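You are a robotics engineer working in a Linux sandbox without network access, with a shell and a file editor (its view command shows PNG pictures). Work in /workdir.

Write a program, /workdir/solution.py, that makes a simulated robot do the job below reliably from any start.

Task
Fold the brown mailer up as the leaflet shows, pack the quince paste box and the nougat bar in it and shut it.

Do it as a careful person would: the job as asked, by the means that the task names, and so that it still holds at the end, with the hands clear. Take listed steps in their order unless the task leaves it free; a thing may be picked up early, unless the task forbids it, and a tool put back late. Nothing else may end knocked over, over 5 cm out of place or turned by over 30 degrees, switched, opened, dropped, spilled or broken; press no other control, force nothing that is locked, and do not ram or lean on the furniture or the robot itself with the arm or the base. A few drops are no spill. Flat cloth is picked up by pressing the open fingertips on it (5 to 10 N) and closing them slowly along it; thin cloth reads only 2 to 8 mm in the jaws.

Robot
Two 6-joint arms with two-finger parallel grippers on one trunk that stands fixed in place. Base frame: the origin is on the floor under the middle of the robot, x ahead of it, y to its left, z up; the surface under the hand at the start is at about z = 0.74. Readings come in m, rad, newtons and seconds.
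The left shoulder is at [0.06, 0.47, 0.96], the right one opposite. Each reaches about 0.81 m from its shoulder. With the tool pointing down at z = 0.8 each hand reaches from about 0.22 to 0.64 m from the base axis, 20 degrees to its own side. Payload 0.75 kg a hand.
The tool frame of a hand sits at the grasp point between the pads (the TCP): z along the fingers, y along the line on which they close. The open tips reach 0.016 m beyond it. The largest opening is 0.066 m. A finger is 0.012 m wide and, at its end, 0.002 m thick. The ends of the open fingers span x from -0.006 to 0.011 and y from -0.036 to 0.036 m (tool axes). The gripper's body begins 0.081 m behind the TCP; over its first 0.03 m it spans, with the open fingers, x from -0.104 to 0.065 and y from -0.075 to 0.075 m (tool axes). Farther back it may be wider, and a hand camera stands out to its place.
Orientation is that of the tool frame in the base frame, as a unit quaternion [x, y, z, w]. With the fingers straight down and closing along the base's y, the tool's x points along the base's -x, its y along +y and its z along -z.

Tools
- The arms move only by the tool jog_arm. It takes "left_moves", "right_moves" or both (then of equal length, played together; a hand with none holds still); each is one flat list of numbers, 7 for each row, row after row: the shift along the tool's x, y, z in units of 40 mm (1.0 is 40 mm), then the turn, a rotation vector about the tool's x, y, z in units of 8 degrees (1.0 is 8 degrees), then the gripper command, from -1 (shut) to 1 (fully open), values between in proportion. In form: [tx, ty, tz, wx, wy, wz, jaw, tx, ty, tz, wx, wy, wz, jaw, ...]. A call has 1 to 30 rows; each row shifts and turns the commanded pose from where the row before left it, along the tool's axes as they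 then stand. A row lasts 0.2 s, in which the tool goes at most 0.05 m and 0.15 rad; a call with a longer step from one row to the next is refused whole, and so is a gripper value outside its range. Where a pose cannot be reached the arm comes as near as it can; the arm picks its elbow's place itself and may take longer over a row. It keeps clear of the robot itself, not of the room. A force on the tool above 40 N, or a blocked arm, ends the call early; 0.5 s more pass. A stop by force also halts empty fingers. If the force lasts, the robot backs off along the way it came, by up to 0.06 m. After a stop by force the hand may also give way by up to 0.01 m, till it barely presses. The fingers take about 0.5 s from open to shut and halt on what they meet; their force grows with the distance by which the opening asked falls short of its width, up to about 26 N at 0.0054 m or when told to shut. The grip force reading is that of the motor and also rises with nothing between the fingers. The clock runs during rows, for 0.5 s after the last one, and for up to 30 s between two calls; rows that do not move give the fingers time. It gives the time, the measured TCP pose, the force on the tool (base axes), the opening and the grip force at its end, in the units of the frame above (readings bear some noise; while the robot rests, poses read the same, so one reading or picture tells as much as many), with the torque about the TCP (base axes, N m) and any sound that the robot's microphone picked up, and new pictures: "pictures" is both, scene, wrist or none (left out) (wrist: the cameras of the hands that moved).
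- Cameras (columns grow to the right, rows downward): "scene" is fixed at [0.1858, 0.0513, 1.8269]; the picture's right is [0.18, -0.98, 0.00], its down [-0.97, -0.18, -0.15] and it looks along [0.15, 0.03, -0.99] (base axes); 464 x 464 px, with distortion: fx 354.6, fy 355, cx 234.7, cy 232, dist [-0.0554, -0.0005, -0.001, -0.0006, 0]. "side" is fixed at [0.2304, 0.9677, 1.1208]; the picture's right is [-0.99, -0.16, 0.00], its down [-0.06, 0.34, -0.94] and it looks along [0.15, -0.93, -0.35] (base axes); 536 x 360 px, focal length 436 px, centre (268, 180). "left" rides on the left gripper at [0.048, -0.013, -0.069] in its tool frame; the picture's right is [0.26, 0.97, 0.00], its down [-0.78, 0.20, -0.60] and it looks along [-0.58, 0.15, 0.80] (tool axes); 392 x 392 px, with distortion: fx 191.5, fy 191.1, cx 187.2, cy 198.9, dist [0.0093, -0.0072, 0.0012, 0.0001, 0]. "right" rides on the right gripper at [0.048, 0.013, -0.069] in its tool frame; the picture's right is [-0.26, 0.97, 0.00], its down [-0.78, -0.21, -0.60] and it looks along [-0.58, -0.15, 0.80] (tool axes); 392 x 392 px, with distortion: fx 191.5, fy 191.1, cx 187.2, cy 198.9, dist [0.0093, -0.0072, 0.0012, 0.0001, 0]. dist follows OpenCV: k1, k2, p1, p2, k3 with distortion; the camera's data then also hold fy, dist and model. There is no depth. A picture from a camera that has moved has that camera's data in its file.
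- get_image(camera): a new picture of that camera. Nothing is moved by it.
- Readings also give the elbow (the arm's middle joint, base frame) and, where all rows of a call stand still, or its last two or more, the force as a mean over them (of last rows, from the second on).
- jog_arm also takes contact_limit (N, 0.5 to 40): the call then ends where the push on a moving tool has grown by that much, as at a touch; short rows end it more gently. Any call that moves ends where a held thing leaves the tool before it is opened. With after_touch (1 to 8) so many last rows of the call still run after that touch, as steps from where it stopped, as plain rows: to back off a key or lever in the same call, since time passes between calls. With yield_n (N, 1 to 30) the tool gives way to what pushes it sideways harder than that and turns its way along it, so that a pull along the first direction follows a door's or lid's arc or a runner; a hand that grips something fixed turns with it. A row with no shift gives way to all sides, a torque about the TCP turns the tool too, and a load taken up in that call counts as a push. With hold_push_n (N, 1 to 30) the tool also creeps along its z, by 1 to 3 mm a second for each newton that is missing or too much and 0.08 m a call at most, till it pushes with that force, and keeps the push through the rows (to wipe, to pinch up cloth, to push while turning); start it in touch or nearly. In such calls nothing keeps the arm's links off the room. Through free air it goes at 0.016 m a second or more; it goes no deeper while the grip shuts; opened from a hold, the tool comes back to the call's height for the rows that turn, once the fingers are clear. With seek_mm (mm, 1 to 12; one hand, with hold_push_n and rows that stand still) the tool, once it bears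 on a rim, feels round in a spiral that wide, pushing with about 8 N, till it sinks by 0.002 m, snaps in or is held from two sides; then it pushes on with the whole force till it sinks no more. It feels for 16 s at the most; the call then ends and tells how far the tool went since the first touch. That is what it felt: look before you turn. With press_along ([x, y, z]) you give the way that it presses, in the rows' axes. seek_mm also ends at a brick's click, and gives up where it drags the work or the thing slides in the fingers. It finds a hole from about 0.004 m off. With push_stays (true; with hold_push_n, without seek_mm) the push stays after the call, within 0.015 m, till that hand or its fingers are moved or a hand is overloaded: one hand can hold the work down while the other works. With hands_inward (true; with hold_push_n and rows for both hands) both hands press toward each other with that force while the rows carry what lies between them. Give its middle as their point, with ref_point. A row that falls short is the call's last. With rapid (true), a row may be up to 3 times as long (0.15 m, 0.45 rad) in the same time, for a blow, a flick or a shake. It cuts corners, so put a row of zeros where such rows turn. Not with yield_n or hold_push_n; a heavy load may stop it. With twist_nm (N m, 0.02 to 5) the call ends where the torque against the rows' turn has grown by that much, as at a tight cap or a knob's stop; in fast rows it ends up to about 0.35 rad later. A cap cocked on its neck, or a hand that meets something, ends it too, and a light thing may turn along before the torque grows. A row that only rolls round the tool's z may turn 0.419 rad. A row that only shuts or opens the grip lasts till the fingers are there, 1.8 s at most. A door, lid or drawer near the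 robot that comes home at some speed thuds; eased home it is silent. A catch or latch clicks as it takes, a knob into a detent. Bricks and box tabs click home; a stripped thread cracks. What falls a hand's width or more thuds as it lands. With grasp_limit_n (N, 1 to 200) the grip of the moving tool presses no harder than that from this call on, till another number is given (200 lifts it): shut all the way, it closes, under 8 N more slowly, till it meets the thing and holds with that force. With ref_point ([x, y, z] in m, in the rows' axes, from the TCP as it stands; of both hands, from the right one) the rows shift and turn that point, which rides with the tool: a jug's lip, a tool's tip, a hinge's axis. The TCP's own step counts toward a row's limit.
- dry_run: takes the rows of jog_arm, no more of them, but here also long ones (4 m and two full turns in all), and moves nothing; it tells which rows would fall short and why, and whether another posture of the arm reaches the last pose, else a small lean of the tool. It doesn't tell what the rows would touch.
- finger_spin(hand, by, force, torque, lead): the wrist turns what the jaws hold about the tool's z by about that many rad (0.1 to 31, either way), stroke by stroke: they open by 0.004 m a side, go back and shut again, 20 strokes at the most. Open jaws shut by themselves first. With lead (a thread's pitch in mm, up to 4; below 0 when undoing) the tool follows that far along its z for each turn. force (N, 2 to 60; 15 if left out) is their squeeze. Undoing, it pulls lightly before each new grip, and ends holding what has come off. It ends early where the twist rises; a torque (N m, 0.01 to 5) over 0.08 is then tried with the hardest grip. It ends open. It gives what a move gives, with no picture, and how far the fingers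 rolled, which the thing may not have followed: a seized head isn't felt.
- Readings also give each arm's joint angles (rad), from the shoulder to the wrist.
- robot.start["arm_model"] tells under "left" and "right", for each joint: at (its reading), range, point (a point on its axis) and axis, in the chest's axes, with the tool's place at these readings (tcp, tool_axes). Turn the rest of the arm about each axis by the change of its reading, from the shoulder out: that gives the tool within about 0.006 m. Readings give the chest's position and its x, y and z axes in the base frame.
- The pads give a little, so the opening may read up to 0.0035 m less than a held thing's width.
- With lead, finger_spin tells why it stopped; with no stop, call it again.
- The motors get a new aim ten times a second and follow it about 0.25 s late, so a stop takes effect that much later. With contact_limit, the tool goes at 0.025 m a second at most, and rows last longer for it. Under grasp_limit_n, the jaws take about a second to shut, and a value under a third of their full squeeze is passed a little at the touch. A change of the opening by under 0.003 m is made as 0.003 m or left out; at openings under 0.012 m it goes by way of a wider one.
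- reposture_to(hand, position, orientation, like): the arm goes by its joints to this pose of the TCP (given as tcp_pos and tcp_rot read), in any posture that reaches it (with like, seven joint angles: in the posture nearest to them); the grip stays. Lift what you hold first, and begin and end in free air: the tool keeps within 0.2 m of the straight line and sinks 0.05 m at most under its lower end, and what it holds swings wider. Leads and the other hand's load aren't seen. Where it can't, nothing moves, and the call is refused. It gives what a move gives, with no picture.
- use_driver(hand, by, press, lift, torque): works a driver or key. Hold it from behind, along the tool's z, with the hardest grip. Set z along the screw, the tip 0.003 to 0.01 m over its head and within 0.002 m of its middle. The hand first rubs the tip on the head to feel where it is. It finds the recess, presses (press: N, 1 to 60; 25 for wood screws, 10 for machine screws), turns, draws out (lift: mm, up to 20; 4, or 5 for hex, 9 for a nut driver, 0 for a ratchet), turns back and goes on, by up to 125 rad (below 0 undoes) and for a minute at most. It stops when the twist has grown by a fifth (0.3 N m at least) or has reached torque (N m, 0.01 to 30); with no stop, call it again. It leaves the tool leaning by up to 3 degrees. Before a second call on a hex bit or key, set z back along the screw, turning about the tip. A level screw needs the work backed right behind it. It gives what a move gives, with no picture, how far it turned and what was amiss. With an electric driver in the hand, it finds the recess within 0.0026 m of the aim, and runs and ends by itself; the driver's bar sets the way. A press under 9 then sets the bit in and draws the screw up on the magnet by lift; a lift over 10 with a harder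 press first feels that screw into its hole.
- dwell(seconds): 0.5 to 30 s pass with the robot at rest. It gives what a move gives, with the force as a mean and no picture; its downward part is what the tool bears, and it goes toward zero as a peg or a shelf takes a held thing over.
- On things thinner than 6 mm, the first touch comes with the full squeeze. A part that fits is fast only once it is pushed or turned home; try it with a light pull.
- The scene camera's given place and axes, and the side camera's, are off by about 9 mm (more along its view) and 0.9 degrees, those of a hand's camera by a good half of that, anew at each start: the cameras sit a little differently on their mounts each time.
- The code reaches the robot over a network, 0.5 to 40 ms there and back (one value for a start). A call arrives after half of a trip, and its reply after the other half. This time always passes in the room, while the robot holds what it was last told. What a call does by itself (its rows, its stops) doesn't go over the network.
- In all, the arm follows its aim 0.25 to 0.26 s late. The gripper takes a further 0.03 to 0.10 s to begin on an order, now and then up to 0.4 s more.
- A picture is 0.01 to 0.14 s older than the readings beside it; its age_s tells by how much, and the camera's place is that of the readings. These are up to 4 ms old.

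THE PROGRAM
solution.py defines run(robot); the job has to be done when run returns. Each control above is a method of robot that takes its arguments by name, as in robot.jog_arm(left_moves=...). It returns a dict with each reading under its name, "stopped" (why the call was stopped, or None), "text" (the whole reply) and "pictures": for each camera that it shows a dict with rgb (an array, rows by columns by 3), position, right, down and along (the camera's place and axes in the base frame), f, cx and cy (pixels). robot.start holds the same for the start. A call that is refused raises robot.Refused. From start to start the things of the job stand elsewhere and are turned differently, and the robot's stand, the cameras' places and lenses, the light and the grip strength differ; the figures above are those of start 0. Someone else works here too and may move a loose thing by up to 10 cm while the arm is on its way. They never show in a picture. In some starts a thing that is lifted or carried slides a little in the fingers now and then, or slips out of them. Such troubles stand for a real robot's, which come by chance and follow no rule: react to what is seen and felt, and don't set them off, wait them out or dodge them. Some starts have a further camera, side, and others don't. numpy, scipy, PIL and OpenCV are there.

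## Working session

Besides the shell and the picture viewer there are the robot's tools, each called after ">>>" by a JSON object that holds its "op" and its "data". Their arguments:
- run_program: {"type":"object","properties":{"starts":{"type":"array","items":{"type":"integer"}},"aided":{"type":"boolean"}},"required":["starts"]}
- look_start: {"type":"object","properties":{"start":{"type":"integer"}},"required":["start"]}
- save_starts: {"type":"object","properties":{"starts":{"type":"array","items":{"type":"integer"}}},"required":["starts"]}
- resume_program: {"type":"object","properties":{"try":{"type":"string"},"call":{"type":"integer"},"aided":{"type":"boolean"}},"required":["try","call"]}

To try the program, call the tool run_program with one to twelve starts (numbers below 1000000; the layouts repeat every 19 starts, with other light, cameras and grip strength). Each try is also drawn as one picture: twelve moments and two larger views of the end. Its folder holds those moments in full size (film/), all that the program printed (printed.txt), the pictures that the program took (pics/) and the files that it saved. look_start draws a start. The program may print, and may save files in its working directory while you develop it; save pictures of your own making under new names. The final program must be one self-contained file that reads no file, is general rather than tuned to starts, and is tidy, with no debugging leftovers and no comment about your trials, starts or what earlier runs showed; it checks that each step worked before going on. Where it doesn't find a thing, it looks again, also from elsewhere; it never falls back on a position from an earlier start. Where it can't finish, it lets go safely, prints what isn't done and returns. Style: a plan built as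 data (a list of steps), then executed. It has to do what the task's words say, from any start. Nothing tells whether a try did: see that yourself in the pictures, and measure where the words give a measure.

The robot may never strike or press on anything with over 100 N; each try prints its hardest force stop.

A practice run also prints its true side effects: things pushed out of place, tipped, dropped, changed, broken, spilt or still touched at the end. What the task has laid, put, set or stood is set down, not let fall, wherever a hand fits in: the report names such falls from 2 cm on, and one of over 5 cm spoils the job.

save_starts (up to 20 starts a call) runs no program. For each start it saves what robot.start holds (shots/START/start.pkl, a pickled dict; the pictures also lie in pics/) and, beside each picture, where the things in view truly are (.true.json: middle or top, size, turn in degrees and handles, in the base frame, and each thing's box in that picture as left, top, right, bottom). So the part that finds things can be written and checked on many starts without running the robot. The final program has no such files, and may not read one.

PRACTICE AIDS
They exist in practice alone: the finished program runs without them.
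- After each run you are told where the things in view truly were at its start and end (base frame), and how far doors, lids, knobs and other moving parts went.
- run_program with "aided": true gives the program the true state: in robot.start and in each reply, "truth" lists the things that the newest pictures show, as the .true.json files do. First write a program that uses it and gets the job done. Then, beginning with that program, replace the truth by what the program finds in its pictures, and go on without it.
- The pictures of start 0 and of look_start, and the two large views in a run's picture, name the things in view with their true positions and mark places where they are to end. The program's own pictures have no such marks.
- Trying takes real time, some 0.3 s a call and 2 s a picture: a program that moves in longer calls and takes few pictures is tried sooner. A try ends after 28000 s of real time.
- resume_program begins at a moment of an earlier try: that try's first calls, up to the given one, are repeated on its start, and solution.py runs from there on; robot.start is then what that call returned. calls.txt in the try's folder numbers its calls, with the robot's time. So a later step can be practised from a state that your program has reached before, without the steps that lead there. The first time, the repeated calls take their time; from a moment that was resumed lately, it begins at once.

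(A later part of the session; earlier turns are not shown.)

```bash
cd /workdir && cat src/p4.py
```

```text
# ---------------------------------------------------------------------------------------------
# The job's state, and the hands as the actions see them

LOOKOUT = Way(vec(50, 215, 215), lean(-90, 27, -90), OPEN)


class Hand:
    """One arm, addressed in the mailer's frame, or in its mirror image if mirror is -1."""

    def __init__(self, job, side, mirror=1):
        self.job, self.arms, self.arm = job, job.arms, job.arms.arm[side]
        self.flip = np.diag([1.0, mirror, 1])

    def placed(self, ways):
        origin, axes = floor_frame(self.job.pose)
        axes = axes @ self.flip
        return {self.arm: [Way(origin + axes @ way.point, axes @ way.axes @ self.flip, way.gap, axes @ way.force)
                           for way in ways]}

    def goal(self):
        origin, axes = floor_frame(self.job.pose)
        axes = axes @ self.flip
        return (self.arm.goal[0] - origin) @ axes, axes.T @ self.arm.goal[1] @ self.flip

    def move(self, ways, **options):
        self.arms.move(self.placed(ways), **options)

    def travel(self, *ways):
        self.arms.travel(self.placed(ways))

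    def hold(self, point, axes, gap, force, above=150):
        """Come down on a point and keep pressing on it."""
        self.travel(Way(point + above * Z, axes, gap))
        self.move([Way(point + 12 * Z, axes)])
        forces = (NO_FORCE, force[2] * Z / 2, force[2] * Z, force)
        self.move([Way(point + 2 * Z, axes, gap, each) for each in forces], step=5)

    def lift_off(self, height=150):
        point, axes = self.goal()
        self.move([Way(point, axes, None, -12 * Z)] + [Way(point + z * Z, axes) for z in (1, 12, height)])

    def pinch(self, point, axes):
        self.move([Way(point, axes, gap) for gap in (22, 8, 0, 0, 0)])


class Job:
    """What is known of the work: the mailer's pose and crease angles, and where the goods lie."""

    def __init__(self, robot):
        self.robot, self.arms = robot, Arms(robot)
        self.pose, self.angles, self.scene = None, dict.fromkeys(list(PANELS)[1:], 0.0), None
        self.goods, self.latched = {}, set()

    def hands(self, side):
        """The hand on that side and the other one, both in the frame where that side is left."""
        return Hand(self, side, side), Hand(self, -side, side)

    def near_side(self):
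        """The side of the hand that has the shorter reach to the lid."""
        return 1 if self.pose[1] + 12 * self.pose[2] >= 0 else -1

    def chain(self):
        """The measured angles of the back wall, the lid and the tuck flap."""
        return {name: self.angles[name] for name in ('back', 'lid', 'tuck')}

    def back_off(self):
        """Stop pressing, let go of any card and draw both hands back along their fingers."""
        for arm in self.arms.arm.values():
            for _ in range(2):
                point, axes = arm.goal
                gap = min(arm.width + 14, OPEN) if arm.width > 1 else 0
                away = np.clip((TABLE + 190 - point[2]) / max(-axes[2, 2], 0.1), 0, 120)
                back = point - away * axes[:, 2]
                try:
                    self.arms.move({arm: [Way(point, axes, gap)] * 3 + [Way(back, axes)]}, step=15)
                    self.arms.travel({arm: [Way(vec(*back[:2], max(back[2], TABLE + 190)), axes)]})
                    break
                except Trouble:
                    continue

    def park(self):
        ways = {}
        for side in SIDES.values():
            ways.update(Hand(self, side, side).placed([LOOKOUT]))
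        self.arms.travel(ways)
        for arm in ways:
            self.arms.settle(arm)

    def scene_view(self):
        return View(self.robot.get_image(camera='scene')['pictures']['scene'], self.scene)

    def measure(self, arm, good):
        return measure_good(self.arms.view(arm), good)

    def look(self, expected):
        """Measure the mailer from both hands and from above. `expected` names the creases that
        have just been worked on, with the angles at which they should now rest."""
        self.park()
        views = [self.arms.view(arm) for arm in self.arms.arm.values()] + [self.scene_view()]
        self.pose, self.angles = track(views, self.pose, self.angles, expected)


# ---------------------------------------------------------------------------------------------
# Actions: getting ready

# Poses from which the hands' cameras see the flat blank: place, then the arguments of lean.
SURVEY = [(90, 170, 90, -180, 30, -165), (-20, 250, 140, -60, 55, 0), (-30, 130, 120, 0, 30, -180),
          (110, 210, 90, 60, 30, -120), (100, 150, 100, 0, 55, -120), (100, 140, 100, -120, 65, -15),
          (-30, 75, 120, -150, 60, 60), (0, 240, 130, -90, 65, -195), (10, 120, 80, 0, 30, 15),
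          (120, 90, 70, -120, 15, 105)]
TABLE_MIDDLE = vec(330, 20, 0)


def calibrate(job, _):
    """Find the flat blank, and use its outline to measure the errors of the arms and cameras."""
    arms = list(job.arms.arm.values())
    job.pose, job.scene = TABLE_MIDDLE, None
    for arm in arms:
        arm.errors = np.zeros(18)
        job.arms.settle(arm)
    job.park()
    views = [job.scene_view()] + [job.arms.view(arm) for arm in arms]
    guess = np.median([match_blank(view, TABLE_MIDDLE, 200, [1])[0] for view in views], axis=0)
    job.pose = vec(330, np.clip(guess[1] / 2, -50, 50), 0)
    shots = []
    for x, y, z, *attitude in SURVEY:
        ways = {}
        for side in SIDES.values():
            hand, way = Hand(job, side, side), Way(vec(x, y, z), lean(*attitude), OPEN)
            aside = vec(50, 240, 150)
            ways.update(hand.placed([Way(aside, hand.goal()[1]), Way(aside, way.axes), way, way]))
        job.arms.travel(ways)
        shots += [(arm, arm.joints, job.arms.view(arm)) for arm in arms]
    errors, job.pose = measure_arms(arms, shots, guess)
    for arm in arms:
        arm.errors = errors[arm]
        arm.goal = arm.fingertips(arm.aim)
    job.park()
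    scene = job.scene_view()
    for view in map(job.arms.view, arms):
        if sight_blank(view, job.pose, view.pose, (3, 2, 2)) is None:
            raise Trouble('the blank is no longer where it was')
    sighting = sight_blank(scene, job.pose, seek_blank(scene, job.pose, [1]), (3, 2, 2))
    if sighting is None:
        raise Trouble('the blank is not seen from above')
    job.scene = sighting.camera


def flat_place(job):
    """Where both hands reach the lid of the flat blank."""
    return vec(324, np.clip(job.pose[1], -15, 15))


def folding_place(job):
    """Where both hands reach all walls, and a hand fits between the robot and the front wall."""
    return vec(376, np.clip(job.pose[1], -15, 15))


def packing_place(_):
    """Where both hands reach into the mailer while they lean away from its walls."""
    return vec(362, 20)


def drag(job, place):
    """Press two fingertips on the mailer's floor and slide it to a place. It turns only while it
    slides, so it goes by a detour if it lies askew. The fingertips creep, so they go a bit farther."""
    hand, _ = job.hands(1 if job.pose[1] >= 0 else -1)
    hand.hold(vec(45 if job.angles['back'] < 8 else -5, 0, 0), OVER_FLOOR, OPEN, -20 * Z)
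    start, axes = hand.arm.goal
    shift = 1.06 * vec(*(place(job) - job.pose[:2]), 0)
    detour = np.clip(8 * (abs(job.pose[2]) - 5), 0, 40) * hand.arm.side * Y
    ways, point = [], start
    for part, aside in ((0.5, detour), (1, 0)):
        goal = start + part * shift + aside
        pull = 11 * (goal - point) / (np.linalg.norm(goal - point) + 1) - 20 * Z
        ways += [Way(point, axes, OPEN, pull)]
        point, axes = goal, turn(Z, -0.7 * job.pose[2]) @ axes
        ways += [Way(point, axes, OPEN, pull)]
    job.arms.move({hand.arm: ways + [ways[-1], ways[-1]._replace(force=-15 * Z)]}, step=10, sweep=2)
    job.pose = vec(*place(job), job.pose[2] / 2)
    hand.lift_off()


# ---------------------------------------------------------------------------------------------
# Actions: the front and back walls

PINCH = facing(Y, 90)          # takes a panel by its faces from the left
OVER_FLOOR = lean(0, 0, 179)   # with the bulky side of the hand away from the lid
BETWEEN_WALLS = lean(90, 8, -90)


def pry(hand, hinge, outward, radius, profile, finger=1):
    """Raise a flap that lies flat. One fingertip, pressed to the table, pushes on the flap's cut
    edge and carries it up by friction. The profile's rows give the flap's angle, the push toward
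    the crease, the hand's tilt and the lifting force."""
    angles, pushes, tilts, lifts = np.array(profile, float).T
    edge, push = hinge + outward * radius, -pushes[0] * outward

    def tip(point, force=NO_FORCE, tilt=tilts[0]):
        return by_finger(point, facing(outward, tilt, finger), finger, OPEN, force)

    def carry(angle):
        along, across = slope(outward, angle), slope(outward, angle + 90)
        force = across * np.interp(angle, angles, lifts) - along * np.interp(angle, angles, pushes)
        return tip(hinge + along * (radius - 1), force, np.interp(angle, angles, tilts))

    hand.travel(tip(edge + 10 * outward + 150 * Z))
    hand.move([tip(edge + 10 * outward + 90 * Z), tip(edge + 8 * outward + 12 * Z)])
    hand.move([tip(edge + 5 * outward + 4 * Z), tip(edge + 5 * outward, -2 * Z), tip(edge + 4 * outward - Z, -8 * Z),
               tip(edge - Z, -4 * (Z + outward)), tip(edge - outward - Z, -min(pushes[0], 10) * outward - 4 * Z)]
              + [tip(edge - outward - Z, push - down * Z) for down in (13, 22, 22, 13, 5)], step=3)
    hand.move([carry(angle) for angle in np.linspace(0, angles[-1], int(angles[-1] / 5) + 1)]
              + [carry(angles[-1])] * 5, step=50)
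    rest = slope(outward, 0.4 * angles[-1])
    hand.move([carry(angles[-1])._replace(force=NO_FORCE), carry(0.7 * angles[-1])._replace(force=NO_FORCE),
               tip(hinge + rest * (radius + 6)), tip(hinge + rest * (radius + 15) + 10 * Z)], step=8)
    hand.move([tip(hinge + rest * (radius + 15) + 130 * Z)])


def hold_lid(hand):
    hand.hold(vec(175, -55, 3), lean(75, 30, 75), OPEN, vec(0, 6, -24))


def pry_wing(job, side):
    work, other = job.hands(side)
    hold_lid(other)
    pry(work, vec(182, 82, 0), Y, 52.4, [(0, 14, 5, 0), (17, 14, 5, 1.5), (35, 14, 5, 2.2)])
    other.lift_off()


def raised_side(job):
    return max(SIDES.values(), key=lambda side: job.angles['wing', side])


def lift_back_wall(job, _):
    """Scoop up the raised wing, take it between the fingers and lift lid and back wall with it."""
    work, other = job.hands(raised_side(job))
    if job.angles['back'] < 8:
        hold_lid(other)
        hinge, axes, along = vec(182, 82, 1.5), facing(Y, 42), slope(Y, 48)

        def tip(point, gap=OPEN):
            return by_finger(point, axes, 1, gap)

        work.travel(tip(vec(182, 150, 120)))
        work.move([tip(vec(182, 150, 25)), tip(vec(182, 145, 6))], step=15)
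        work.move([tip(vec(182, 140, 1.5)), tip(vec(182, 122, 1.5))]
                  + [tip(hinge + 52 * slope(Y, a) - 15 * along - 1.5 * slope(Y, a + 90)) for a in (20, 30, 40, 48)]
                  + [tip(hinge + r * along - 2 * slope(Y, 138), gap) for r, gap in ((37, 43), (15, 23))], step=5)
        work.pinch(hinge + 15 * along, axes)
        other.lift_off(40)
        other.travel(Way(vec(-15, -30, 60), OVER_FLOOR))
        other.hold(vec(-15, -15, 0), OVER_FLOOR, OPEN, -26 * Z, above=40)
    else:
        other.hold(vec(-15, -15, 0), OVER_FLOOR, OPEN, -26 * Z)
        grip_lid(work, job.chain(), 182, 97)

    def grip(back, lid, wing, y=97, gap=0):
        return Way(*on_panel(('wing', 1), {'back': back, 'lid': lid, ('wing', 1): wing}, vec(182, y, 1.5), PINCH), gap)

    path = ((15, -8, 45), (35, -15, 35), (60, -20, 18), (80, -20, 5), (102, -20, 0))
    work.move([grip(*each) for each in path if each[0] > job.angles['back']], step=8, sweep=4.5)
    job.arms.wait(8)
    work.move([grip(80, -12, 0), grip(54, -3, 0)], step=8, sweep=4.5)
    work.move([grip(54, -3, 0, y, 33) for y in (97, 97, 180)], step=20)
    other.lift_off()


def grip_lid(hand, angles, x, y):
    """Come in from the side over the wing and pinch the lid."""
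    hand.travel(Way(*on_panel('lid', angles, vec(x, 190, 5), PINCH), OPEN))
    hand.move([Way(*on_panel('lid', angles, vec(x, each, 1.5), PINCH)) for each in (170, y)], step=20)
    hand.pinch(*on_panel('lid', angles, vec(x, y, 1.5), PINCH))


def hold_for_front(hand):
    hand.hold(vec(32, -60, 0), lean(90, 32, -90), 0, vec(-8, 0, -26))


def pry_front_wall(job, side):
    work, other = job.hands(side)
    hold_for_front(other)
    pry(work, vec(-56.5, -25, 0), -X, 61.3, [(0, 18, 5, 0), (17, 18, 5, 2.4), (52, 18, 5, 4.5)], finger=-1)
    other.lift_off()


def front_finger(angle, gap, force):
    """One finger behind the front wall, holding it at an angle."""
    tilt, depth = np.interp(angle, [22, 60], [8, 15]), np.interp(angle, [22, 60], [17, 12])
    across = slope(-X, angle + 90)
    point = vec(-56.5, 35, 1.5) + 61.3 * slope(-X, angle) - depth * slope(-X, max(angle, 90 - tilt)) - 1.5 * across
    return by_finger(point, turn(X, -15) @ facing(-X, tilt, -1), -1, gap, force * across)


def fold_front_wall(job, side):
    """Card springs back, so the wall is bent far past upright and held there for a while."""
    work, other = job.hands(side)
    hold_for_front(other)
    start = front_finger(22, OPEN, 0)
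    work.travel(by_finger(vec(-130, 35, 150), start.axes, -1, OPEN))
    work.move([by_finger(point, start.axes, -1, OPEN) for point in (vec(-130, 35, 30), vec(-124, 35, 8))], step=15)
    work.move([front_finger(angle, np.interp(angle, [60, 120], [OPEN, 33]),
                            np.interp(angle, [22, 60, 75, 80, 148], [0.8, 5, 5.8, 7.6, 12.6]))
               for angle in (22, *range(30, 141, 10), 148)], step=6)
    job.arms.wait(11)
    ways = [front_finger(angle, 33 if angle > 110 else OPEN, max(0, angle - 90) / 6) for angle in range(135, 74, -15)]
    work.move(ways + [ways[-1]._replace(point=ways[-1].point + vec(-5, 0, 100))], step=10)
    other.lift_off()


def lid_grip(back, lid, forward=0, up=0, y=66, gap=0):
    return Way(*on_panel('lid', {'back': back, 'lid': lid}, vec(185, y, 1.5), PINCH), gap, vec(forward, 0, up))


def fold_back_wall(job, side):
    """Bend the back wall far past upright by way of the lid, which is bent backward meanwhile."""
    work, other = job.hands(side)
    other.hold(vec(-10, -5, 0), OVER_FLOOR, OPEN, vec(5, 0, -26))
    grip_lid(work, job.chain(), 185, 66)
    path = ((52, -15, -10, -10), (68, -38, -8, -8), (82, -54, -8, -8), (96, -64, -8, -9), (108, -70, -7, -10))
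    work.move([lid_grip(*each) for each in path if each[0] > job.angles['back'] + 3], step=5, sweep=3)
    other.lift_off(80)
    other.move([Way(vec(-45, -40, 120), OVER_FLOOR), Way(vec(-45, -200, 150), OVER_FLOOR)])
    for each in ((130, -72, -4, -16), (146, -76, -2, -22), (158, -80, -2, -26)):
        work.move([lid_grip(*each)], step=5, sweep=3)
    job.arms.wait(12)
    path = ((140, -74, -2, -15), (128, -66, -3, -10), (108, -56, -2, -4), (92, -46))
    work.move([lid_grip(*each) for each in path], step=8, sweep=4.5)
    work.move([lid_grip(92, -46, y=y, gap=43) for y in (66, 66, 66, 180)], step=20)


def ear_finger(end, angle):
    """The shut fingers holding the ear of the front (end -1) or back (end 1) wall at an angle."""
    along = turn(Z, end * angle) @ Y
    across, yaw = end * np.cross(Z, along), np.interp(angle, [0, 80], [0, 22 if end > 0 else -6])
    point = vec(end * 60 + 1.5, 90, 18) + 40 * along - across * np.interp(angle, [0, 60, 90], [10, 6, 5])
    return Way(point, lean(yaw - 90, 40, yaw - 90), 0, across * np.interp(angle, [0, 17, 134], [0, 1.2, 5]))


def fold_ears(job, side):
    """The open hand that holds the floor also keeps the two walls from leaning in."""
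    work, other = job.hands(side)
    other.hold(vec(0, -45, 0), BETWEEN_WALLS, OPEN, -20 * Z)
    for name, end, start in (('front ear', -1, vec(-102, 120, 17)), ('back ear', 1, vec(126, 113, 17))):
        if job.angles[name, side] < EAR_IN:
            axes = ear_finger(end, 0).axes
            work.travel(Way(start + vec(0, 90, 45), axes, 0))
            work.move([Way(start + vec(0, 35, 5), axes), Way(start, axes)], step=20)
            work.move([ear_finger(end, angle) for angle in (*range(-20, 121, 20), 134)], step=8)
            job.arms.wait(10)
            ways = [ear_finger(end, angle)._replace(force=NO_FORCE) for angle in (110, 85, 62)]
            work.move(ways + [ways[-1]._replace(point=ways[-1].point + vec(0, 80, 45))], step=15)
    other.lift_off()


def hold_between_walls(hand):
    hand.hold(vec(0, -37, 0), lean(90, 13, -90), 14, vec(0, 5, -26))


def square_walls(job, side):
    """Within some ten degrees a crease stays where it is put: set both walls upright."""
    work, other = job.hands(side)
    hold_between_walls(other)
    if job.angles['front'] < UPRIGHT:
        axes = turn(X, -20) @ facing(-X, 8, -1)

        def behind(angle, rise=0):
            point = vec(-56.5, 50, 1.5 + rise) + 48 * slope(-X, angle) - 1.5 * slope(-X, angle + 90)
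            return by_finger(point, axes, -1, 43)

        work.travel(behind(58, 120))
        work.move([behind(58)])
        work.move([behind(88.5)] * 2, step=6)
        work.move([behind(75), behind(75, 120)])
    if job.angles['back'] < UPRIGHT:
        work.travel(LOOKOUT)
        grip_lid(work, job.chain(), 185, 72)
        work.move([lid_grip(88, -46, -2, -2, y=72)] * 2, step=5, sweep=3)
        work.move([lid_grip(88, -46, y=y, gap=43) for y in (72, 72, 72, 180)], step=20)
    other.lift_off()


# ---------------------------------------------------------------------------------------------
# Actions: the side walls

def pry_side_wall(job, side):
    """The hand first tilts about its inner fingertip, which keeps the outer wall down."""
    work, other = job.hands(side)
    hold_between_walls(other)
    pry(work, vec(0, 159.5, 0), Y, 62.1, [(0, 7, 4.5, 0), (10, 9.5, -5.5, 0.4), (20, 12, -5.5, 0.8),
                                          (30, 12, -5.5, 1.2), (45, 12, -0.5, 1.6), (60, 8, 4.5, 1.9)])
    other.lift_off()


def rolling_finger(outer, top, inner, lever, tilt, gap, force):
    """The inner fingertip bearing on the inner wall, `lever` from its crease. With no gap given,
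    the outer finger stands against the upright outer wall."""
    axes, flank, angle = facing(Y, tilt), 118 - tilt, outer + top + inner
    end, _ = on_panel(('inner', 1), {('outer', 1): outer, ('top', 1): top, ('inner', 1): inner}, 221.6 * Y)
    point = end - slope(Y, max(angle, flank)) * min(58.6 - lever, (end[2] - 3) / slope(Y, flank)[2] if angle < flank else 99)
    point = point + axes[:, 1] * np.interp(angle + tilt, [180, 225], [2, 0])
    force = slope(Y, angle + 90) * force
    if gap is None:
        gap, force[1] = (95 - point[1]) / np.cos(np.radians(tilt)), -4
    return by_finger(point, axes, -1, gap, force)


# The fingertip keeps its place on the inner wall till the outer wall stands. It then moves up to
# the inner wall's crease, because only from there does the stiffer crease beyond it bend too.
ROLL_UP = [(0, 1, 23, 39, 40, 0, 0), (6, 4, 31, 39, 41, 0, 1), (13, 7, 38, 39, 42, 0, 2), (24, 10, 43, 39, 46, 0, 2),
           (40, 10, 42, 40, 52, 30, 3), (58, 10, 42, 41, 57, 58, 4), (76, 10, 42, 41, 57, 60, 4),
           (89, 10, 42, 41, 55, None, 4), (90, 10, 42, 28, 57, None, 4), (90, 15, 44, 15, 60, None, 7),
           (90, 45, 46, 14, 48, None, 8), (90, 70, 46, 14, 37, None, 7), (90, 98, 46, 14, 30, None, 7)]
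ROLL_IN = [(90, 95, 58, 24, 18, None, 6), (90, 92, 72, 34, 5, None, 3)]


def roll_side_wall(job, side):
    """Raise the outer wall, roll the inner wall over the ears, squeeze the two together so that
    the tabs find their slots, and press the roll down till they click."""
    work, other = job.hands(side)
    down, across = lean(0, 0, 0), lean(0, 0, 90)
    hold_between_walls(other)
    job.arms.heard = ''
    if roll_angle(job, side) < 230:
        start = rolling_finger(*ROLL_UP[0])
        work.travel(start._replace(point=start.point + vec(0, 35, 80)))
        work.move([start._replace(point=start.point + vec(0, 25, 4))])
        for each in ROLL_UP:
            work.move([rolling_finger(*each)], step=6, sweep=4)
        job.arms.wait(8)
        for each in ROLL_IN:
            work.move([rolling_finger(*each)], step=6, sweep=4)
    else:
        work.travel(by_finger(vec(0, 100, 120), down, 1, 40))
        work.move([by_finger(vec(0, 100, 28), down, 1, 40)], step=15)
    for gap, z in ((25, 28), (29, 16), (25, 16), (22, 16), (19, 16), (16, 16), (12, 16)):
        work.move([by_finger(vec(0, 95, z), facing(Y, max(0, gap - 16) / 3), 1, gap)] * 2, step=5)
    work.move([Way(vec(0, 90, 16), down, 0)] * 4)
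    for z, force in ((14, 12), (11, 24), (9, 26), (11, 0)):
        work.move([Way(vec(0, 90, z), down, 0, -force * Z)] * 2)
    work.move([Way(vec(0, 89, 13), down, 33)] * 3 + [Way(vec(0, 89, 120), down)], step=15)
    other.lift_off()
    other.travel(Way(vec(0, -200, 200), BETWEEN_WALLS))
    work.travel(Way(vec(0, 88, 120), across, 60))
    job.arms.settle(work.arm)
    work.move([Way(vec(0, 88, 75), across)], step=15)
    work.move([Way(vec(0, 88, 66), across, 60, -force * Z) for force in (0, 8, 16, 24, 24, 24, 10, 0)], step=4)
    work.move([Way(vec(0, 88, 150), across)])
    if 'click' in job.arms.heard:
        job.latched.add(side)


def roll_angle(job, side):
    return sum(job.angles[name, side] for name in ('outer', 'top', 'inner'))


# ---------------------------------------------------------------------------------------------
# Actions: the lid

def fold_wing(job, side):
    """Turn the wing up between the fingers, then push it over and squeeze it flat on the lid."""
    work, other = job.hands(side)
    chain, start = job.chain(), job.angles['wing', side]
    other.hold(vec(-5, -20, 0), lean(60, 8, 180), 0, vec(0, 3, -24))

    def grip(wing, y, gap):
        point, axes = vec(180 + (y - 107) * 0.466, y, 1.5), turn(Z, -25) @ PINCH
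        return Way(*on_panel(('wing', 1), {**chain, ('wing', 1): wing}, point, axes), gap)

    def astride(y, gap, force=0):
        return by_finger(*on_panel('lid', chain, vec(182, y, -1.5), PINCH), 1, gap, -force * Y)

    if start < 45:
        work.travel(grip(start, 185, 43))
        work.move([grip(start, 107, 43)], step=20)
        work.pinch(*grip(start, 107, 0)[:2])
        work.move([grip(wing, 107, 0) for wing in (20, 35, 50, 65, 80, 92) if wing > start], sweep=4.5)
        job.arms.wait(7)
        work.move([grip(75, 107, 0), grip(55, 107, 0)], sweep=4.5)
        work.move([grip(55, 107, 23)] * 3 + [grip(55, 165, 23)], step=15)
        work.move([astride(160, 31)])
    else:
        work.travel(astride(170, 31))
    path = ((120, 31, 0), (105, 34, 2), (95, 39, 3), (83, 42, 5), (65, 42, 6), (45, 42, 6), (30, 42, 2), (30, 34, 0),
            (30, 27, 0))
    work.move([astride(*each) for each in path for _ in range(3)], step=6)
    job.arms.wait(10)
    work.move([astride(30, 64)] * 3 + [astride(175, 64)], step=15)
    other.lift_off()


def hold_by_side_wall(hand):
    """The flank of the shut fingers lies on the side wall's top."""
    hand.hold(vec(-5, -88.5, 67.5), lean(90, 72, 0), 0, vec(0, 3, -20), above=60)


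def crease_tuck(job, side):
    """Take the tuck flap from the side and carry it forward, bending it and the lid."""
    work, other = job.hands(side)
    chain = job.chain()

    def grip(lid, tuck, y=63, gap=0):
        angles = {**chain, 'lid': lid, 'tuck': tuck}
        return Way(*on_panel('tuck', angles, vec(262, y, 1.5), PINCH @ turn(Z, 180)), gap)

    hold_by_side_wall(other)
    work.travel(grip(chain['lid'], chain['tuck'], 160, 43))
    work.move([grip(chain['lid'], chain['tuck'], 63, 43)], step=20)
    work.pinch(*grip(chain['lid'], chain['tuck'])[:2])
    path = ((-35, 12), (-20, 30), (0, 48), (15, 60), (25, 68), (35, 76), (42, 80), (50, 85))
    work.move([grip(*each) for each in path if each[0] > chain['lid']], step=10, sweep=4.5)
    job.arms.wait(9)
    work.move([grip(32, 66), grip(14, 49)], step=10, sweep=4.5)
    work.move([grip(14, 49, y, 26) for y in (63, 63, 63, 170)], step=15)
    other.lift_off(60)


def shutting_finger(panel, lid, tuck, lever, tilt, gap, force):
    """The front finger on the outside of the tuck flap, or the rear finger on the lid."""
    crease, finger = (229, -1) if panel == 'tuck' else (119.8, 1)
    point, frame = on_panel(panel, {'back': 90, 'lid': lid, 'tuck': tuck}, vec(crease + lever, -30, 0))
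    axes = turn(X, -26) @ lean(0, tilt, -90)
    lift = 2.5 * (frame[2, 2] ** 2 if panel == 'tuck' else 1)
    return by_finger(point + lift * Z, axes, finger * np.sign(axes[0, 1]), gap, frame[:, 2] * force)


SHUTTING = [('tuck', 20, 49, 35, 0, 45, 0), ('tuck', 36, 56, 35, 3, 45, 1), ('tuck', 45, 62, 35, 7, 45, 2),
            ('tuck', 57, 75, 33, 16, 45, 3), ('tuck', 59, 95, 33, 18, 45, 5), ('tuck', 60, 113, 33, 18, 45, 6),
            ('tuck', 65, 111, 31, 20, 45, 6), ('tuck', 70, 108, 28, 22, 45, 6),
            ('lid', 71, 0, 64, 20, 52, 4), ('lid', 78, 0, 64, 10, 60, 5), ('lid', 85, 0, 64, 3, 64, 6),
            ('lid', 90, 0, 64, 0, 64, 10)]


def shut_lid(job, side):
    """One finger steers the tuck flap in behind the front wall; the other then presses the lid."""
    work, other = job.hands(side)
    lid = min(job.angles['lid'], 55)
    hold_by_side_wall(other)
    start = shutting_finger('tuck', lid - 7, job.angles['tuck'] - 4, 35, 0, 45, 0)
    work.travel(start._replace(point=start.point + vec(-10, 190, 30)))
    work.move([start._replace(point=start.point + 20 * Z)])
    work.move([start], step=6)
    for each in SHUTTING:
        if each[1] > lid:
            work.move([shutting_finger(*each)], step=6, sweep=3.5)
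    job.arms.wait(12)
    point, axes = work.goal()
    work.move([Way(point + shift, axes) for shift in (0 * Z, 30 * Z, vec(0, 100, 100))], step=10)
    other.lift_off(60)
```

```bash
cd /workdir && cat src/p5.py src/dev.py; cat mk.sh lg.sh
```

```text
# ---------------------------------------------------------------------------------------------
# Actions: the goods

# size: length, width, height. side: where it lies at first. slot: its x in the mailer, and the
# hand's tilt as it is set down there.
Good = namedtuple('Good', 'name size side slot tilt')
QUINCE = Good('quince paste box', (110, 46, 19), -1, 19, 15)
NOUGAT = Good('nougat bar', (125, 34, 18), 1, -20, -13)

# Where a good lies, in the base frame: its middle, the direction of its length, its size as it lies.
Place = namedtuple('Place', 'middle yaw size')


def grip_axes(arm, point, yaw, tilt=0):
    """Of the two ways to grip across a direction, the one that twists the wrist least."""
    def twist(axes):
        try:
            return abs(arm.solve(point, axes)[5])
        except Trouble:
            return np.inf
    return min((lean(0, tilt, yaw + half) for half in (0, 180)), key=twist)


def find_good(job, good):
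    """Look for a good where it was last seen, then from other places. Returns the arm that saw it."""
    x, y, _ = job.pose
    spots = [vec(370, y + good.side * 380), vec(360, y + good.side * 220), vec(x, y), vec(470, y + good.side * 300),
             vec(290, y + good.side * 300), vec(360, y + good.side * 540), vec(360, y - good.side * 300)]
    if good in job.goods:
        spots.insert(0, job.goods.pop(good).middle[:2])
    for spot in spots:
        arm = job.arms.arm[good.side if good.side * (spot[1] - y) > -60 else -good.side]
        way = Way(vec(*spot, TABLE + 200) + arm.side * 60 * Y, lean(-90 * arm.side, 17, 0), OPEN)
        try:
            job.arms.travel({arm: [way, way]})
        except Trouble:
            continue
        place = job.measure(arm, good)
        if place:
            job.goods[good] = place
            return arm
        job.park()
    raise Trouble(f'the {good.name} is nowhere to be seen')


def take(job, good):
    """Grip a good across its width. It is measured again on the way down, in case it was moved."""
    arm = find_good(job, good)
    for height in (130, 50, 50, 50):
        place = job.goods[good]
        axes = grip_axes(arm, place.middle, place.yaw)
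        job.arms.travel({arm: [Way(place.middle + height * Z, axes, OPEN)] * 2})
        now = job.measure(arm, good)
        if now is None:
            raise Trouble(f'the {good.name} is no longer there')
        job.goods[good] = now
        if height == 50 and np.linalg.norm(now.middle - place.middle) < 6:
            break
    axes = grip_axes(arm, now.middle, now.yaw)
    job.arms.travel({arm: [Way(now.middle + 45 * Z, axes)]})
    job.arms.move({arm: [Way(now.middle, axes)]}, step=12)
    job.arms.move({arm: [Way(now.middle, axes, 0)] * 8}, resumes=0, grasp_limit_n=20)
    if abs(arm.width - now.size[1]) > 5:
        job.arms.move({arm: [Way(now.middle, axes, OPEN)] * 4}, grasp_limit_n=200)
        raise Trouble(f'the {good.name} is not in the fingers')
    return arm


def put(job, arm, gap):
    """Open the fingers and draw them out."""
    point, axes = arm.goal
    job.arms.move({arm: [Way(point, axes, gap)] * 5}, grasp_limit_n=200)
    job.arms.move({arm: [Way(point - back * axes[:, 2], axes) for back in (20, 100)]}, step=20)


def crowding(job, good):
    """How far a good reaches into the room that the hands need beside the mailer."""
    if good not in job.goods:
        return np.inf
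    middle, yaw, size = job.goods[good]
    half = (size[0] * abs(np.sin(np.radians(yaw))) + size[1] * abs(np.cos(np.radians(yaw)))) / 2
    return 292 + half - good.side * (middle[1] - folding_place(job)[1])


def make_room(job, good):
    find_good(job, good)
    if crowding(job, good) > 0:
        arm = take(job, good)
        point, axes = arm.goal
        shift = good.side * (crowding(job, good) + 25) * Y
        job.arms.move({arm: [Way(point + each, axes) for each in (8 * Z, shift + 8 * Z, shift + Z)]},
                      step=15, resumes=0)
        put(job, arm, OPEN)
        job.goods[good] = job.goods[good]._replace(middle=point + shift)
        find_good(job, good)


def pack(job, good):
    """Lay a good along the front or back wall, with the hand leaning away from that wall."""
    if good in job.goods and is_packed(job, good):
        return
    arm = take(job, good)
    point, axes = arm.goal
    size = job.goods[good].size
    origin, frame = floor_frame(job.pose)
    slot = origin + frame @ vec(good.slot, 0, 12 + size[2] / 2)
    laid = frame @ grip_axes(arm, slot, 90, good.tilt)
    over = slot - 85 * laid[:, 2]
    beside = origin + frame @ vec(-10, arm.side * 160, 115)
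    job.arms.move({arm: [Way(vec(*point[:2], max(point[2] + 25, TABLE + 110)), axes)]}, step=20, resumes=0)
    job.arms.move({arm: arm.route([Way(beside, laid), Way(over, laid)])}, step=25, resumes=0)
    if abs(arm.width - size[1]) > 5:
        raise Trouble(f'the {good.name} has slipped out of the fingers')
    job.arms.move({arm: [Way(slot, laid)]}, step=12, resumes=0)
    put(job, arm, size[1] + 6)
    job.goods[good] = Place(slot, job.pose[2] + 90, size)
    find_good(job, good)


def is_packed(job, good):
    if good not in job.goods:
        return False
    origin, frame = floor_frame(job.pose)
    x, y, z = (job.goods[good].middle - origin) @ frame
    return abs(x) < 42 and abs(y) < 40 and z < 42


# ---------------------------------------------------------------------------------------------
# The plan

EAR_IN, UPRIGHT, TRIES = 81, 85, 4
LEFT, RIGHT, NEAR = 1, -1, 'near'

# action and lack are called with the job and the subject; lack tells how much is missing of the
# step's result. After two attempts a lack of `slack` is accepted. rests gives the angles at which
# the creases that the action works on should come to rest. The steps in `needs` are checked, and
# repeated if need be, before each attempt.
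Step = namedtuple('Step', 'name action subject lack slack rests needs', defaults=(0, {}, ()))


def crease(name, side):
    return name if name in PANELS else (name, side)


def short_of(least):
    """By how many degrees the named creases are bent too little."""
    return lambda job, side: max(angle - job.angles[crease(name, side)] for name, angle in least.items())


def astray(job, place):
    return max(abs(job.pose[:2] - place(job)).max() - 8, 2 * (abs(job.pose[2]) - 6))


def wings_flat(job, _):
    return min(6 - job.angles['wing', raised_side(job)], 8 - job.angles['back'])


def walls_leaning(job, side):
    return 0 if job.latched else short_of({'front': UPRIGHT, 'back': UPRIGHT})(job, side)


def flap_flat(job, side):
    return 17 - roll_angle(job, side)


def wall_loose(job, side):
    return side not in job.latched or abs(job.angles['outer', side] - 90) > 8


def unpacked(job, good):
    return not is_packed(job, good)


ROOM = [Step('make room beside the mailer', make_room, good, crowding) for good in (QUINCE, NOUGAT)]
TO_FLAT_PLACE, TO_FOLDING_PLACE, TO_PACKING_PLACE = (
    Step('slide the mailer into place', drag, place, astray, 4) for place in (flat_place, folding_place, packing_place))
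WING_RAISED = Step('raise a wing', pry_wing, NEAR, wings_flat, 1, {'wing': 11}, [TO_FLAT_PLACE])
FRONT_RAISED = Step('raise the front wall', pry_front_wall, NEAR, short_of({'front': 19}), 4, {'front': 26},
                    [TO_FOLDING_PLACE])
EARS_IN = {side: Step('fold the ears in', fold_ears, side, short_of({'front ear': EAR_IN, 'back ear': EAR_IN}), 7,
                      {'front ear': 85, 'back ear': 85}, [TO_FOLDING_PLACE]) for side in (LEFT, RIGHT)}
WALLS_UPRIGHT = Step('set the walls upright', square_walls, NEAR, walls_leaning, 2, {'front': 88, 'back': 88})
SIDE_RAISED = {side: Step('raise a side wall', pry_side_wall, side, flap_flat, 3, {'outer': 0, 'top': 0, 'inner': 23},
                          [TO_FOLDING_PLACE]) for side in (LEFT, RIGHT)}

PLAN = [
    Step('find the flat mailer', calibrate, None, lambda job, _: job.scene is None),
    *ROOM,
    Step('lift the back wall', lift_back_wall, None, short_of({'back': 34}), 6, {'back': 47, 'lid': 0},
         [TO_FLAT_PLACE, WING_RAISED]),
    Step('fold the front wall up', fold_front_wall, NEAR, short_of({'front': 83}), 4, {'front': 90, 'front ears': -25},
         [TO_FOLDING_PLACE, FRONT_RAISED]),
    Step('fold the back wall up', fold_back_wall, NEAR, short_of({'back': 84}), 4,
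         {'back': 92, 'lid': -48, 'back ears': -44}, [TO_FOLDING_PLACE]),
    *EARS_IN.values(),
    *[Step('roll a side wall in', roll_side_wall, side, wall_loose, 0,
           {'outer': 90, 'top': 90, 'inner': 90, 'front ear': 90, 'back ear': 90},
           [TO_FOLDING_PLACE, EARS_IN[side], WALLS_UPRIGHT, SIDE_RAISED[side]]) for side in (LEFT, RIGHT)],
    *[Step('fold a wing in', fold_wing, side, short_of({'wing': 87}), 3, {'wing': 92}, [TO_FOLDING_PLACE])
      for side in (LEFT, RIGHT)],
    Step('pack the quince paste box', pack, QUINCE, unpacked, needs=[TO_PACKING_PLACE]),
    Step('pack the nougat bar', pack, NOUGAT, unpacked),
    Step('fold the tuck flap', crease_tuck, LEFT, short_of({'lid': -5, 'tuck': 40}), 5, {'lid': 12, 'tuck': 49}),
    Step('shut the lid', shut_lid, LEFT, short_of({'lid': 86}), 0, {'lid': 91, 'tuck': 88}),
]


def carry_out(job, step):
    """Repeat a step's action till its result is seen."""
    attempts = 0
    while step.lack(job, step.subject) > (step.slack if attempts >= 2 else 0):
        if attempts == TRIES:
            raise Trouble(f'{TRIES} attempts to {step.name} have failed')
        attempts += 1
        for need in step.needs:
            carry_out(job, need)
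        subject = job.near_side() if step.subject == NEAR else step.subject
        try:
            step.action(job, subject)
        except Trouble as trouble:
            print(f'{step.name}: {trouble}')
            job.back_off()
        if job.scene is not None:
            job.look({crease(name.rstrip('s'), side): angle for name, angle in step.rests.items()
                      for side in ((LEFT, RIGHT) if name.endswith('s') else [subject])})


def run(robot):
    job = Job(robot)
    for index, step in enumerate(PLAN):
        try:
            carry_out(job, step)
        except Trouble as trouble:
            job.back_off()
            print(f'Stopped: {trouble}. Not done: ' + '; '.join(each.name for each in PLAN[index:]))
            return
    print('The mailer is folded, packed and shut.')


# ======================================================================= development only
import pickle, time, traceback
np.set_printoptions(precision=1, suppress=True, linewidth=200)
NM = {'front wall': 'front', 'back wall': 'back', 'lid': 'lid', 'tuck flap': 'tuck'}
for _s, _n in ((1, 'left'), (-1, 'right')):
    for _a, _b in (('front ear', 'front ear'), ('back ear', 'back ear'), ('lid wing', 'wing'), ('outer wall', 'outer'), ('wall top', 'top'), ('inner wall', 'inner')):
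        NM[f'{_n} {_a}'] = (_b, _s)
def short(k): return k[0].upper() if isinstance(k, str) else ''.join(w[0] for w in k[0].split()) + 'LR'[k[1] < 0]
def show(A): return ' '.join(f'{short(k)}={v:.0f}' for k, v in A.items() if abs(v) > 1.5)
class Spy:
    def __init__(s, robot):
        s.robot, s.start, s.Refused, s.n, s.T, s.A, s.P = robot, robot.start, robot.Refused, 0, {}, {}, None
        s.out = open('out.txt', 'w'); s.job = None; s.pics = []; s.data = []; s.moves = []; s.clock = 0; s.eat(s.start); s.lastA = {}
    def eat(s, r):
        s.clock = r.get('clock', s.clock)
        for t in r.get('truth', []):
            s.T[t['name']] = t
            if t['name'] == 'brown mailer': s.P = vec(t['centre'][0] * 1000, t['centre'][1] * 1000, (t['yaw'] + 180) % 180 - 90)
            elif 'now' in t: s.A[NM[t['name'][13:]]] = t['now']
    def say(s, *a): print(*a, file=s.out, flush=True)
    def __getattr__(s, name):
        def f(**k):
            r = getattr(s.robot, name)(**k); s.n += 1; s.eat(r)
            if name == 'get_image': s.pics.append(r['pictures'][k['camera']])
            elif s.job:
                t = f'  {s.n} {s.clock:.0f}s {name[:3]}'
                for a in s.job.arms.arm.values():
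                    if a.name + '_moves' in k or k.get('hand') == a.name:
                        a.read(r); p = a.fingertips(a.joints)[0]; o, M = floor_frame(s.job.pose)
                        t += f" {a.name[0].upper()}{np.round((p - o) @ M).astype(int).tolist()} e{np.round((p - a.goal[0]) @ M, 1).tolist()} F{np.linalg.norm(r[a.name + '_contact_force']):.0f} w{a.width:.0f}".replace(', ', ',')
                        s.moves.append((s.n, a.name, a.aim, a.joints, a.trend, a.force))
                if r.get('stopped'): t += ' STOP ' + r['stopped'][:90]
                if r.get('heard'): t += ' HEARD ' + r['heard']
                if 'out of reach' in r['text']: t += ' OUT OF REACH'; print(r['text'][:900], file=s.out)
                ch = {k_: v for k_, v in s.A.items() if abs(v - s.lastA.get(k_, 0)) > 1.9}; s.lastA.update(ch)
                if s.P is not None and abs(s.P - s.job.pose).max() > 1.9: t += f' dP{np.round(s.P - s.job.pose).astype(int).tolist()}'
                s.say(t, '|', ' '.join(f'{short(k_)}={v:.0f}' for k_, v in ch.items()))
            return r
        return f
_View, _track, _measure, _fit, _carry, _Job, _run = View, track, measure_good, measure_arms, carry_out, Job, run
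class View(_View):
    def __init__(s, picture, pose=None): _View.__init__(s, picture, pose); s.raw = ({k: v for k, v in picture.items()}, pose)
def track(views, pose, angles, expected):
    t = time.process_time()
    est = _track(views, pose, angles, expected) if OPT['track'] else None
    true = (SPY.P.copy(), {**angles, **SPY.A}) if SPY.P is not None else None
    SPY.data.append(('look', SPY.step, [v.raw for v in views], pose.copy(), dict(angles), expected, true, est))
    if true: SPY.say('TRUE', true[0], show(true[1]))
    if est: SPY.say('SEEN', est[0], show(est[1]), f'{time.process_time() - t:.0f}s')
    return est if est and not (true and OPT['truth']) else true
def measure_good(view, good, *more):
    est = _measure(view, good, *more) if OPT['goods'] else None
    t = SPY.T.get(good.name); true = t and Place(1000 * np.array(t['centre']), t['yaw'], good.size)
    SPY.data.append(('good', SPY.step, view.raw, tuple(good), true and tuple(true), est and tuple(est), more))
    SPY.say('GOOD', good.name[:3], true and (true.middle, true.yaw), est and (est.middle, round(est.yaw), est.size))
    return est if OPT['goods'] and not (true and OPT['truth']) else true
def measure_arms(arms, shots, guess):
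    SPY.data.append(('cal', [(a.name, q, v.raw) for a, q, v in shots], guess, SPY.P))
    e, p = _fit(arms, shots, guess)
    SPY.say('CAL', p, 'true', SPY.P)
    for a in arms: SPY.say('  ', a.name, e[a] / Arm.ERROR_SPREAD)
    if SPY.P is not None and OPT['anchor']:
        o0, M0 = floor_frame(p); o1, M1 = floor_frame(SPY.P); Q = M1 @ M0.T
        for a in arms:
            foot = a.shoulder - 160 * Z
            e[a][12:15] = o1 + Q @ (foot + e[a][12:15] - o0) - foot; e[a][15:] = rotvec(Q @ cv2.Rodrigues(e[a][15:])[0])
        p = SPY.P.copy()
    return e, p
def state(job):
    return dict(n=SPY.n, A=SPY.A, P=SPY.P, T=SPY.T, arm={k: dict(a.__dict__) for k, a in job.arms.arm.items()}, goods={tuple(k): tuple(v) for k, v in job.goods.items()},
                job={k: v for k, v in job.__dict__.items() if k not in ('robot', 'arms', 'goods')})
def carry_out(job, step):
    if step not in PLAN or SPY.depth:
        if step.lack(job, step.subject) > 0: SPY.say(f'NEED {step.name} call {SPY.n}')
        return _carry(job, step)
    i = PLAN.index(step); SPY.step = (i, step.name)
    if i < SPY.first or i > OPT.get('last', 99): return
    SPY.states[i] = pickle.dumps(state(job)); SPY.say(f'STEP {i} {step.name} call {SPY.n} t={SPY.clock:.0f}')
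    SPY.depth = 1; _carry(job, step); SPY.depth = 0
class Job(_Job):
    def __init__(s, robot):
        _Job.__init__(s, robot) if not OPT.get('resume') else s.restore(robot)
        SPY.job = s
    def restore(s, robot):
        name, i = OPT['resume']; S = pickle.loads(pickle.load(open(f'/workdir/runs/{name}/states.pkl', 'rb'))[i])
        s.robot = robot; s.arms = Arms.__new__(Arms); s.arms.robot = robot; s.arms.heard = ''; s.arms.arm = {}
        for k, d in S['arm'].items(): s.arms.arm[k] = Arm.__new__(Arm); s.arms.arm[k].__dict__.update(d)
        s.__dict__.update(S['job']); s.goods = {Good(*k): Place(*v) for k, v in S['goods'].items()}
        SPY.first, SPY.n = i, S['n']
        if 'truth' in robot.start: SPY.A, SPY.P, SPY.T = {**S['A'], **SPY.A}, S['P'], S['T']
def run(robot):
    global SPY, print
    SPY = Spy(robot); SPY.states, SPY.first, SPY.step, SPY.depth = {}, 0, None, 0
    import builtins
    def print(*a, **k):
        builtins.print(*a, **k)
        if 'file' not in k: SPY.say('PRINT', *a)
    try: _run(SPY)
    except Exception: SPY.say(traceback.format_exc()); builtins.print('CRASH')
    finally:
        SPY.say('END', SPY.n, SPY.clock, time.process_time())
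        pickle.dump(SPY.states, open('states.pkl', 'wb')); pickle.dump((SPY.data, SPY.moves), open('data.pkl', 'wb'))
# mk.sh "OPT dict args"  -> dev build;  mk.sh final -> clean build
if [ "$1" = final ]; then cat src/p[1-5].py > solution.py; else
(cat src/p[1-5].py src/dev.py; echo "OPT = dict(track=1, goods=1, truth=0, anchor=1); OPT.update($1)") > solution.py; fi
python -m py_compile solution.py
# lg.sh run from to : compact log
awk "/STEP $2 /,/STEP $3 |END/" runs/$1/out.txt | sed -E 's/ jog / /; s/stopped in row//; s/the commanded pose is now the( measured)?( one)?//; s/\(the readings are from after the stop\)?//' | cut -c1-${4:-130}
```

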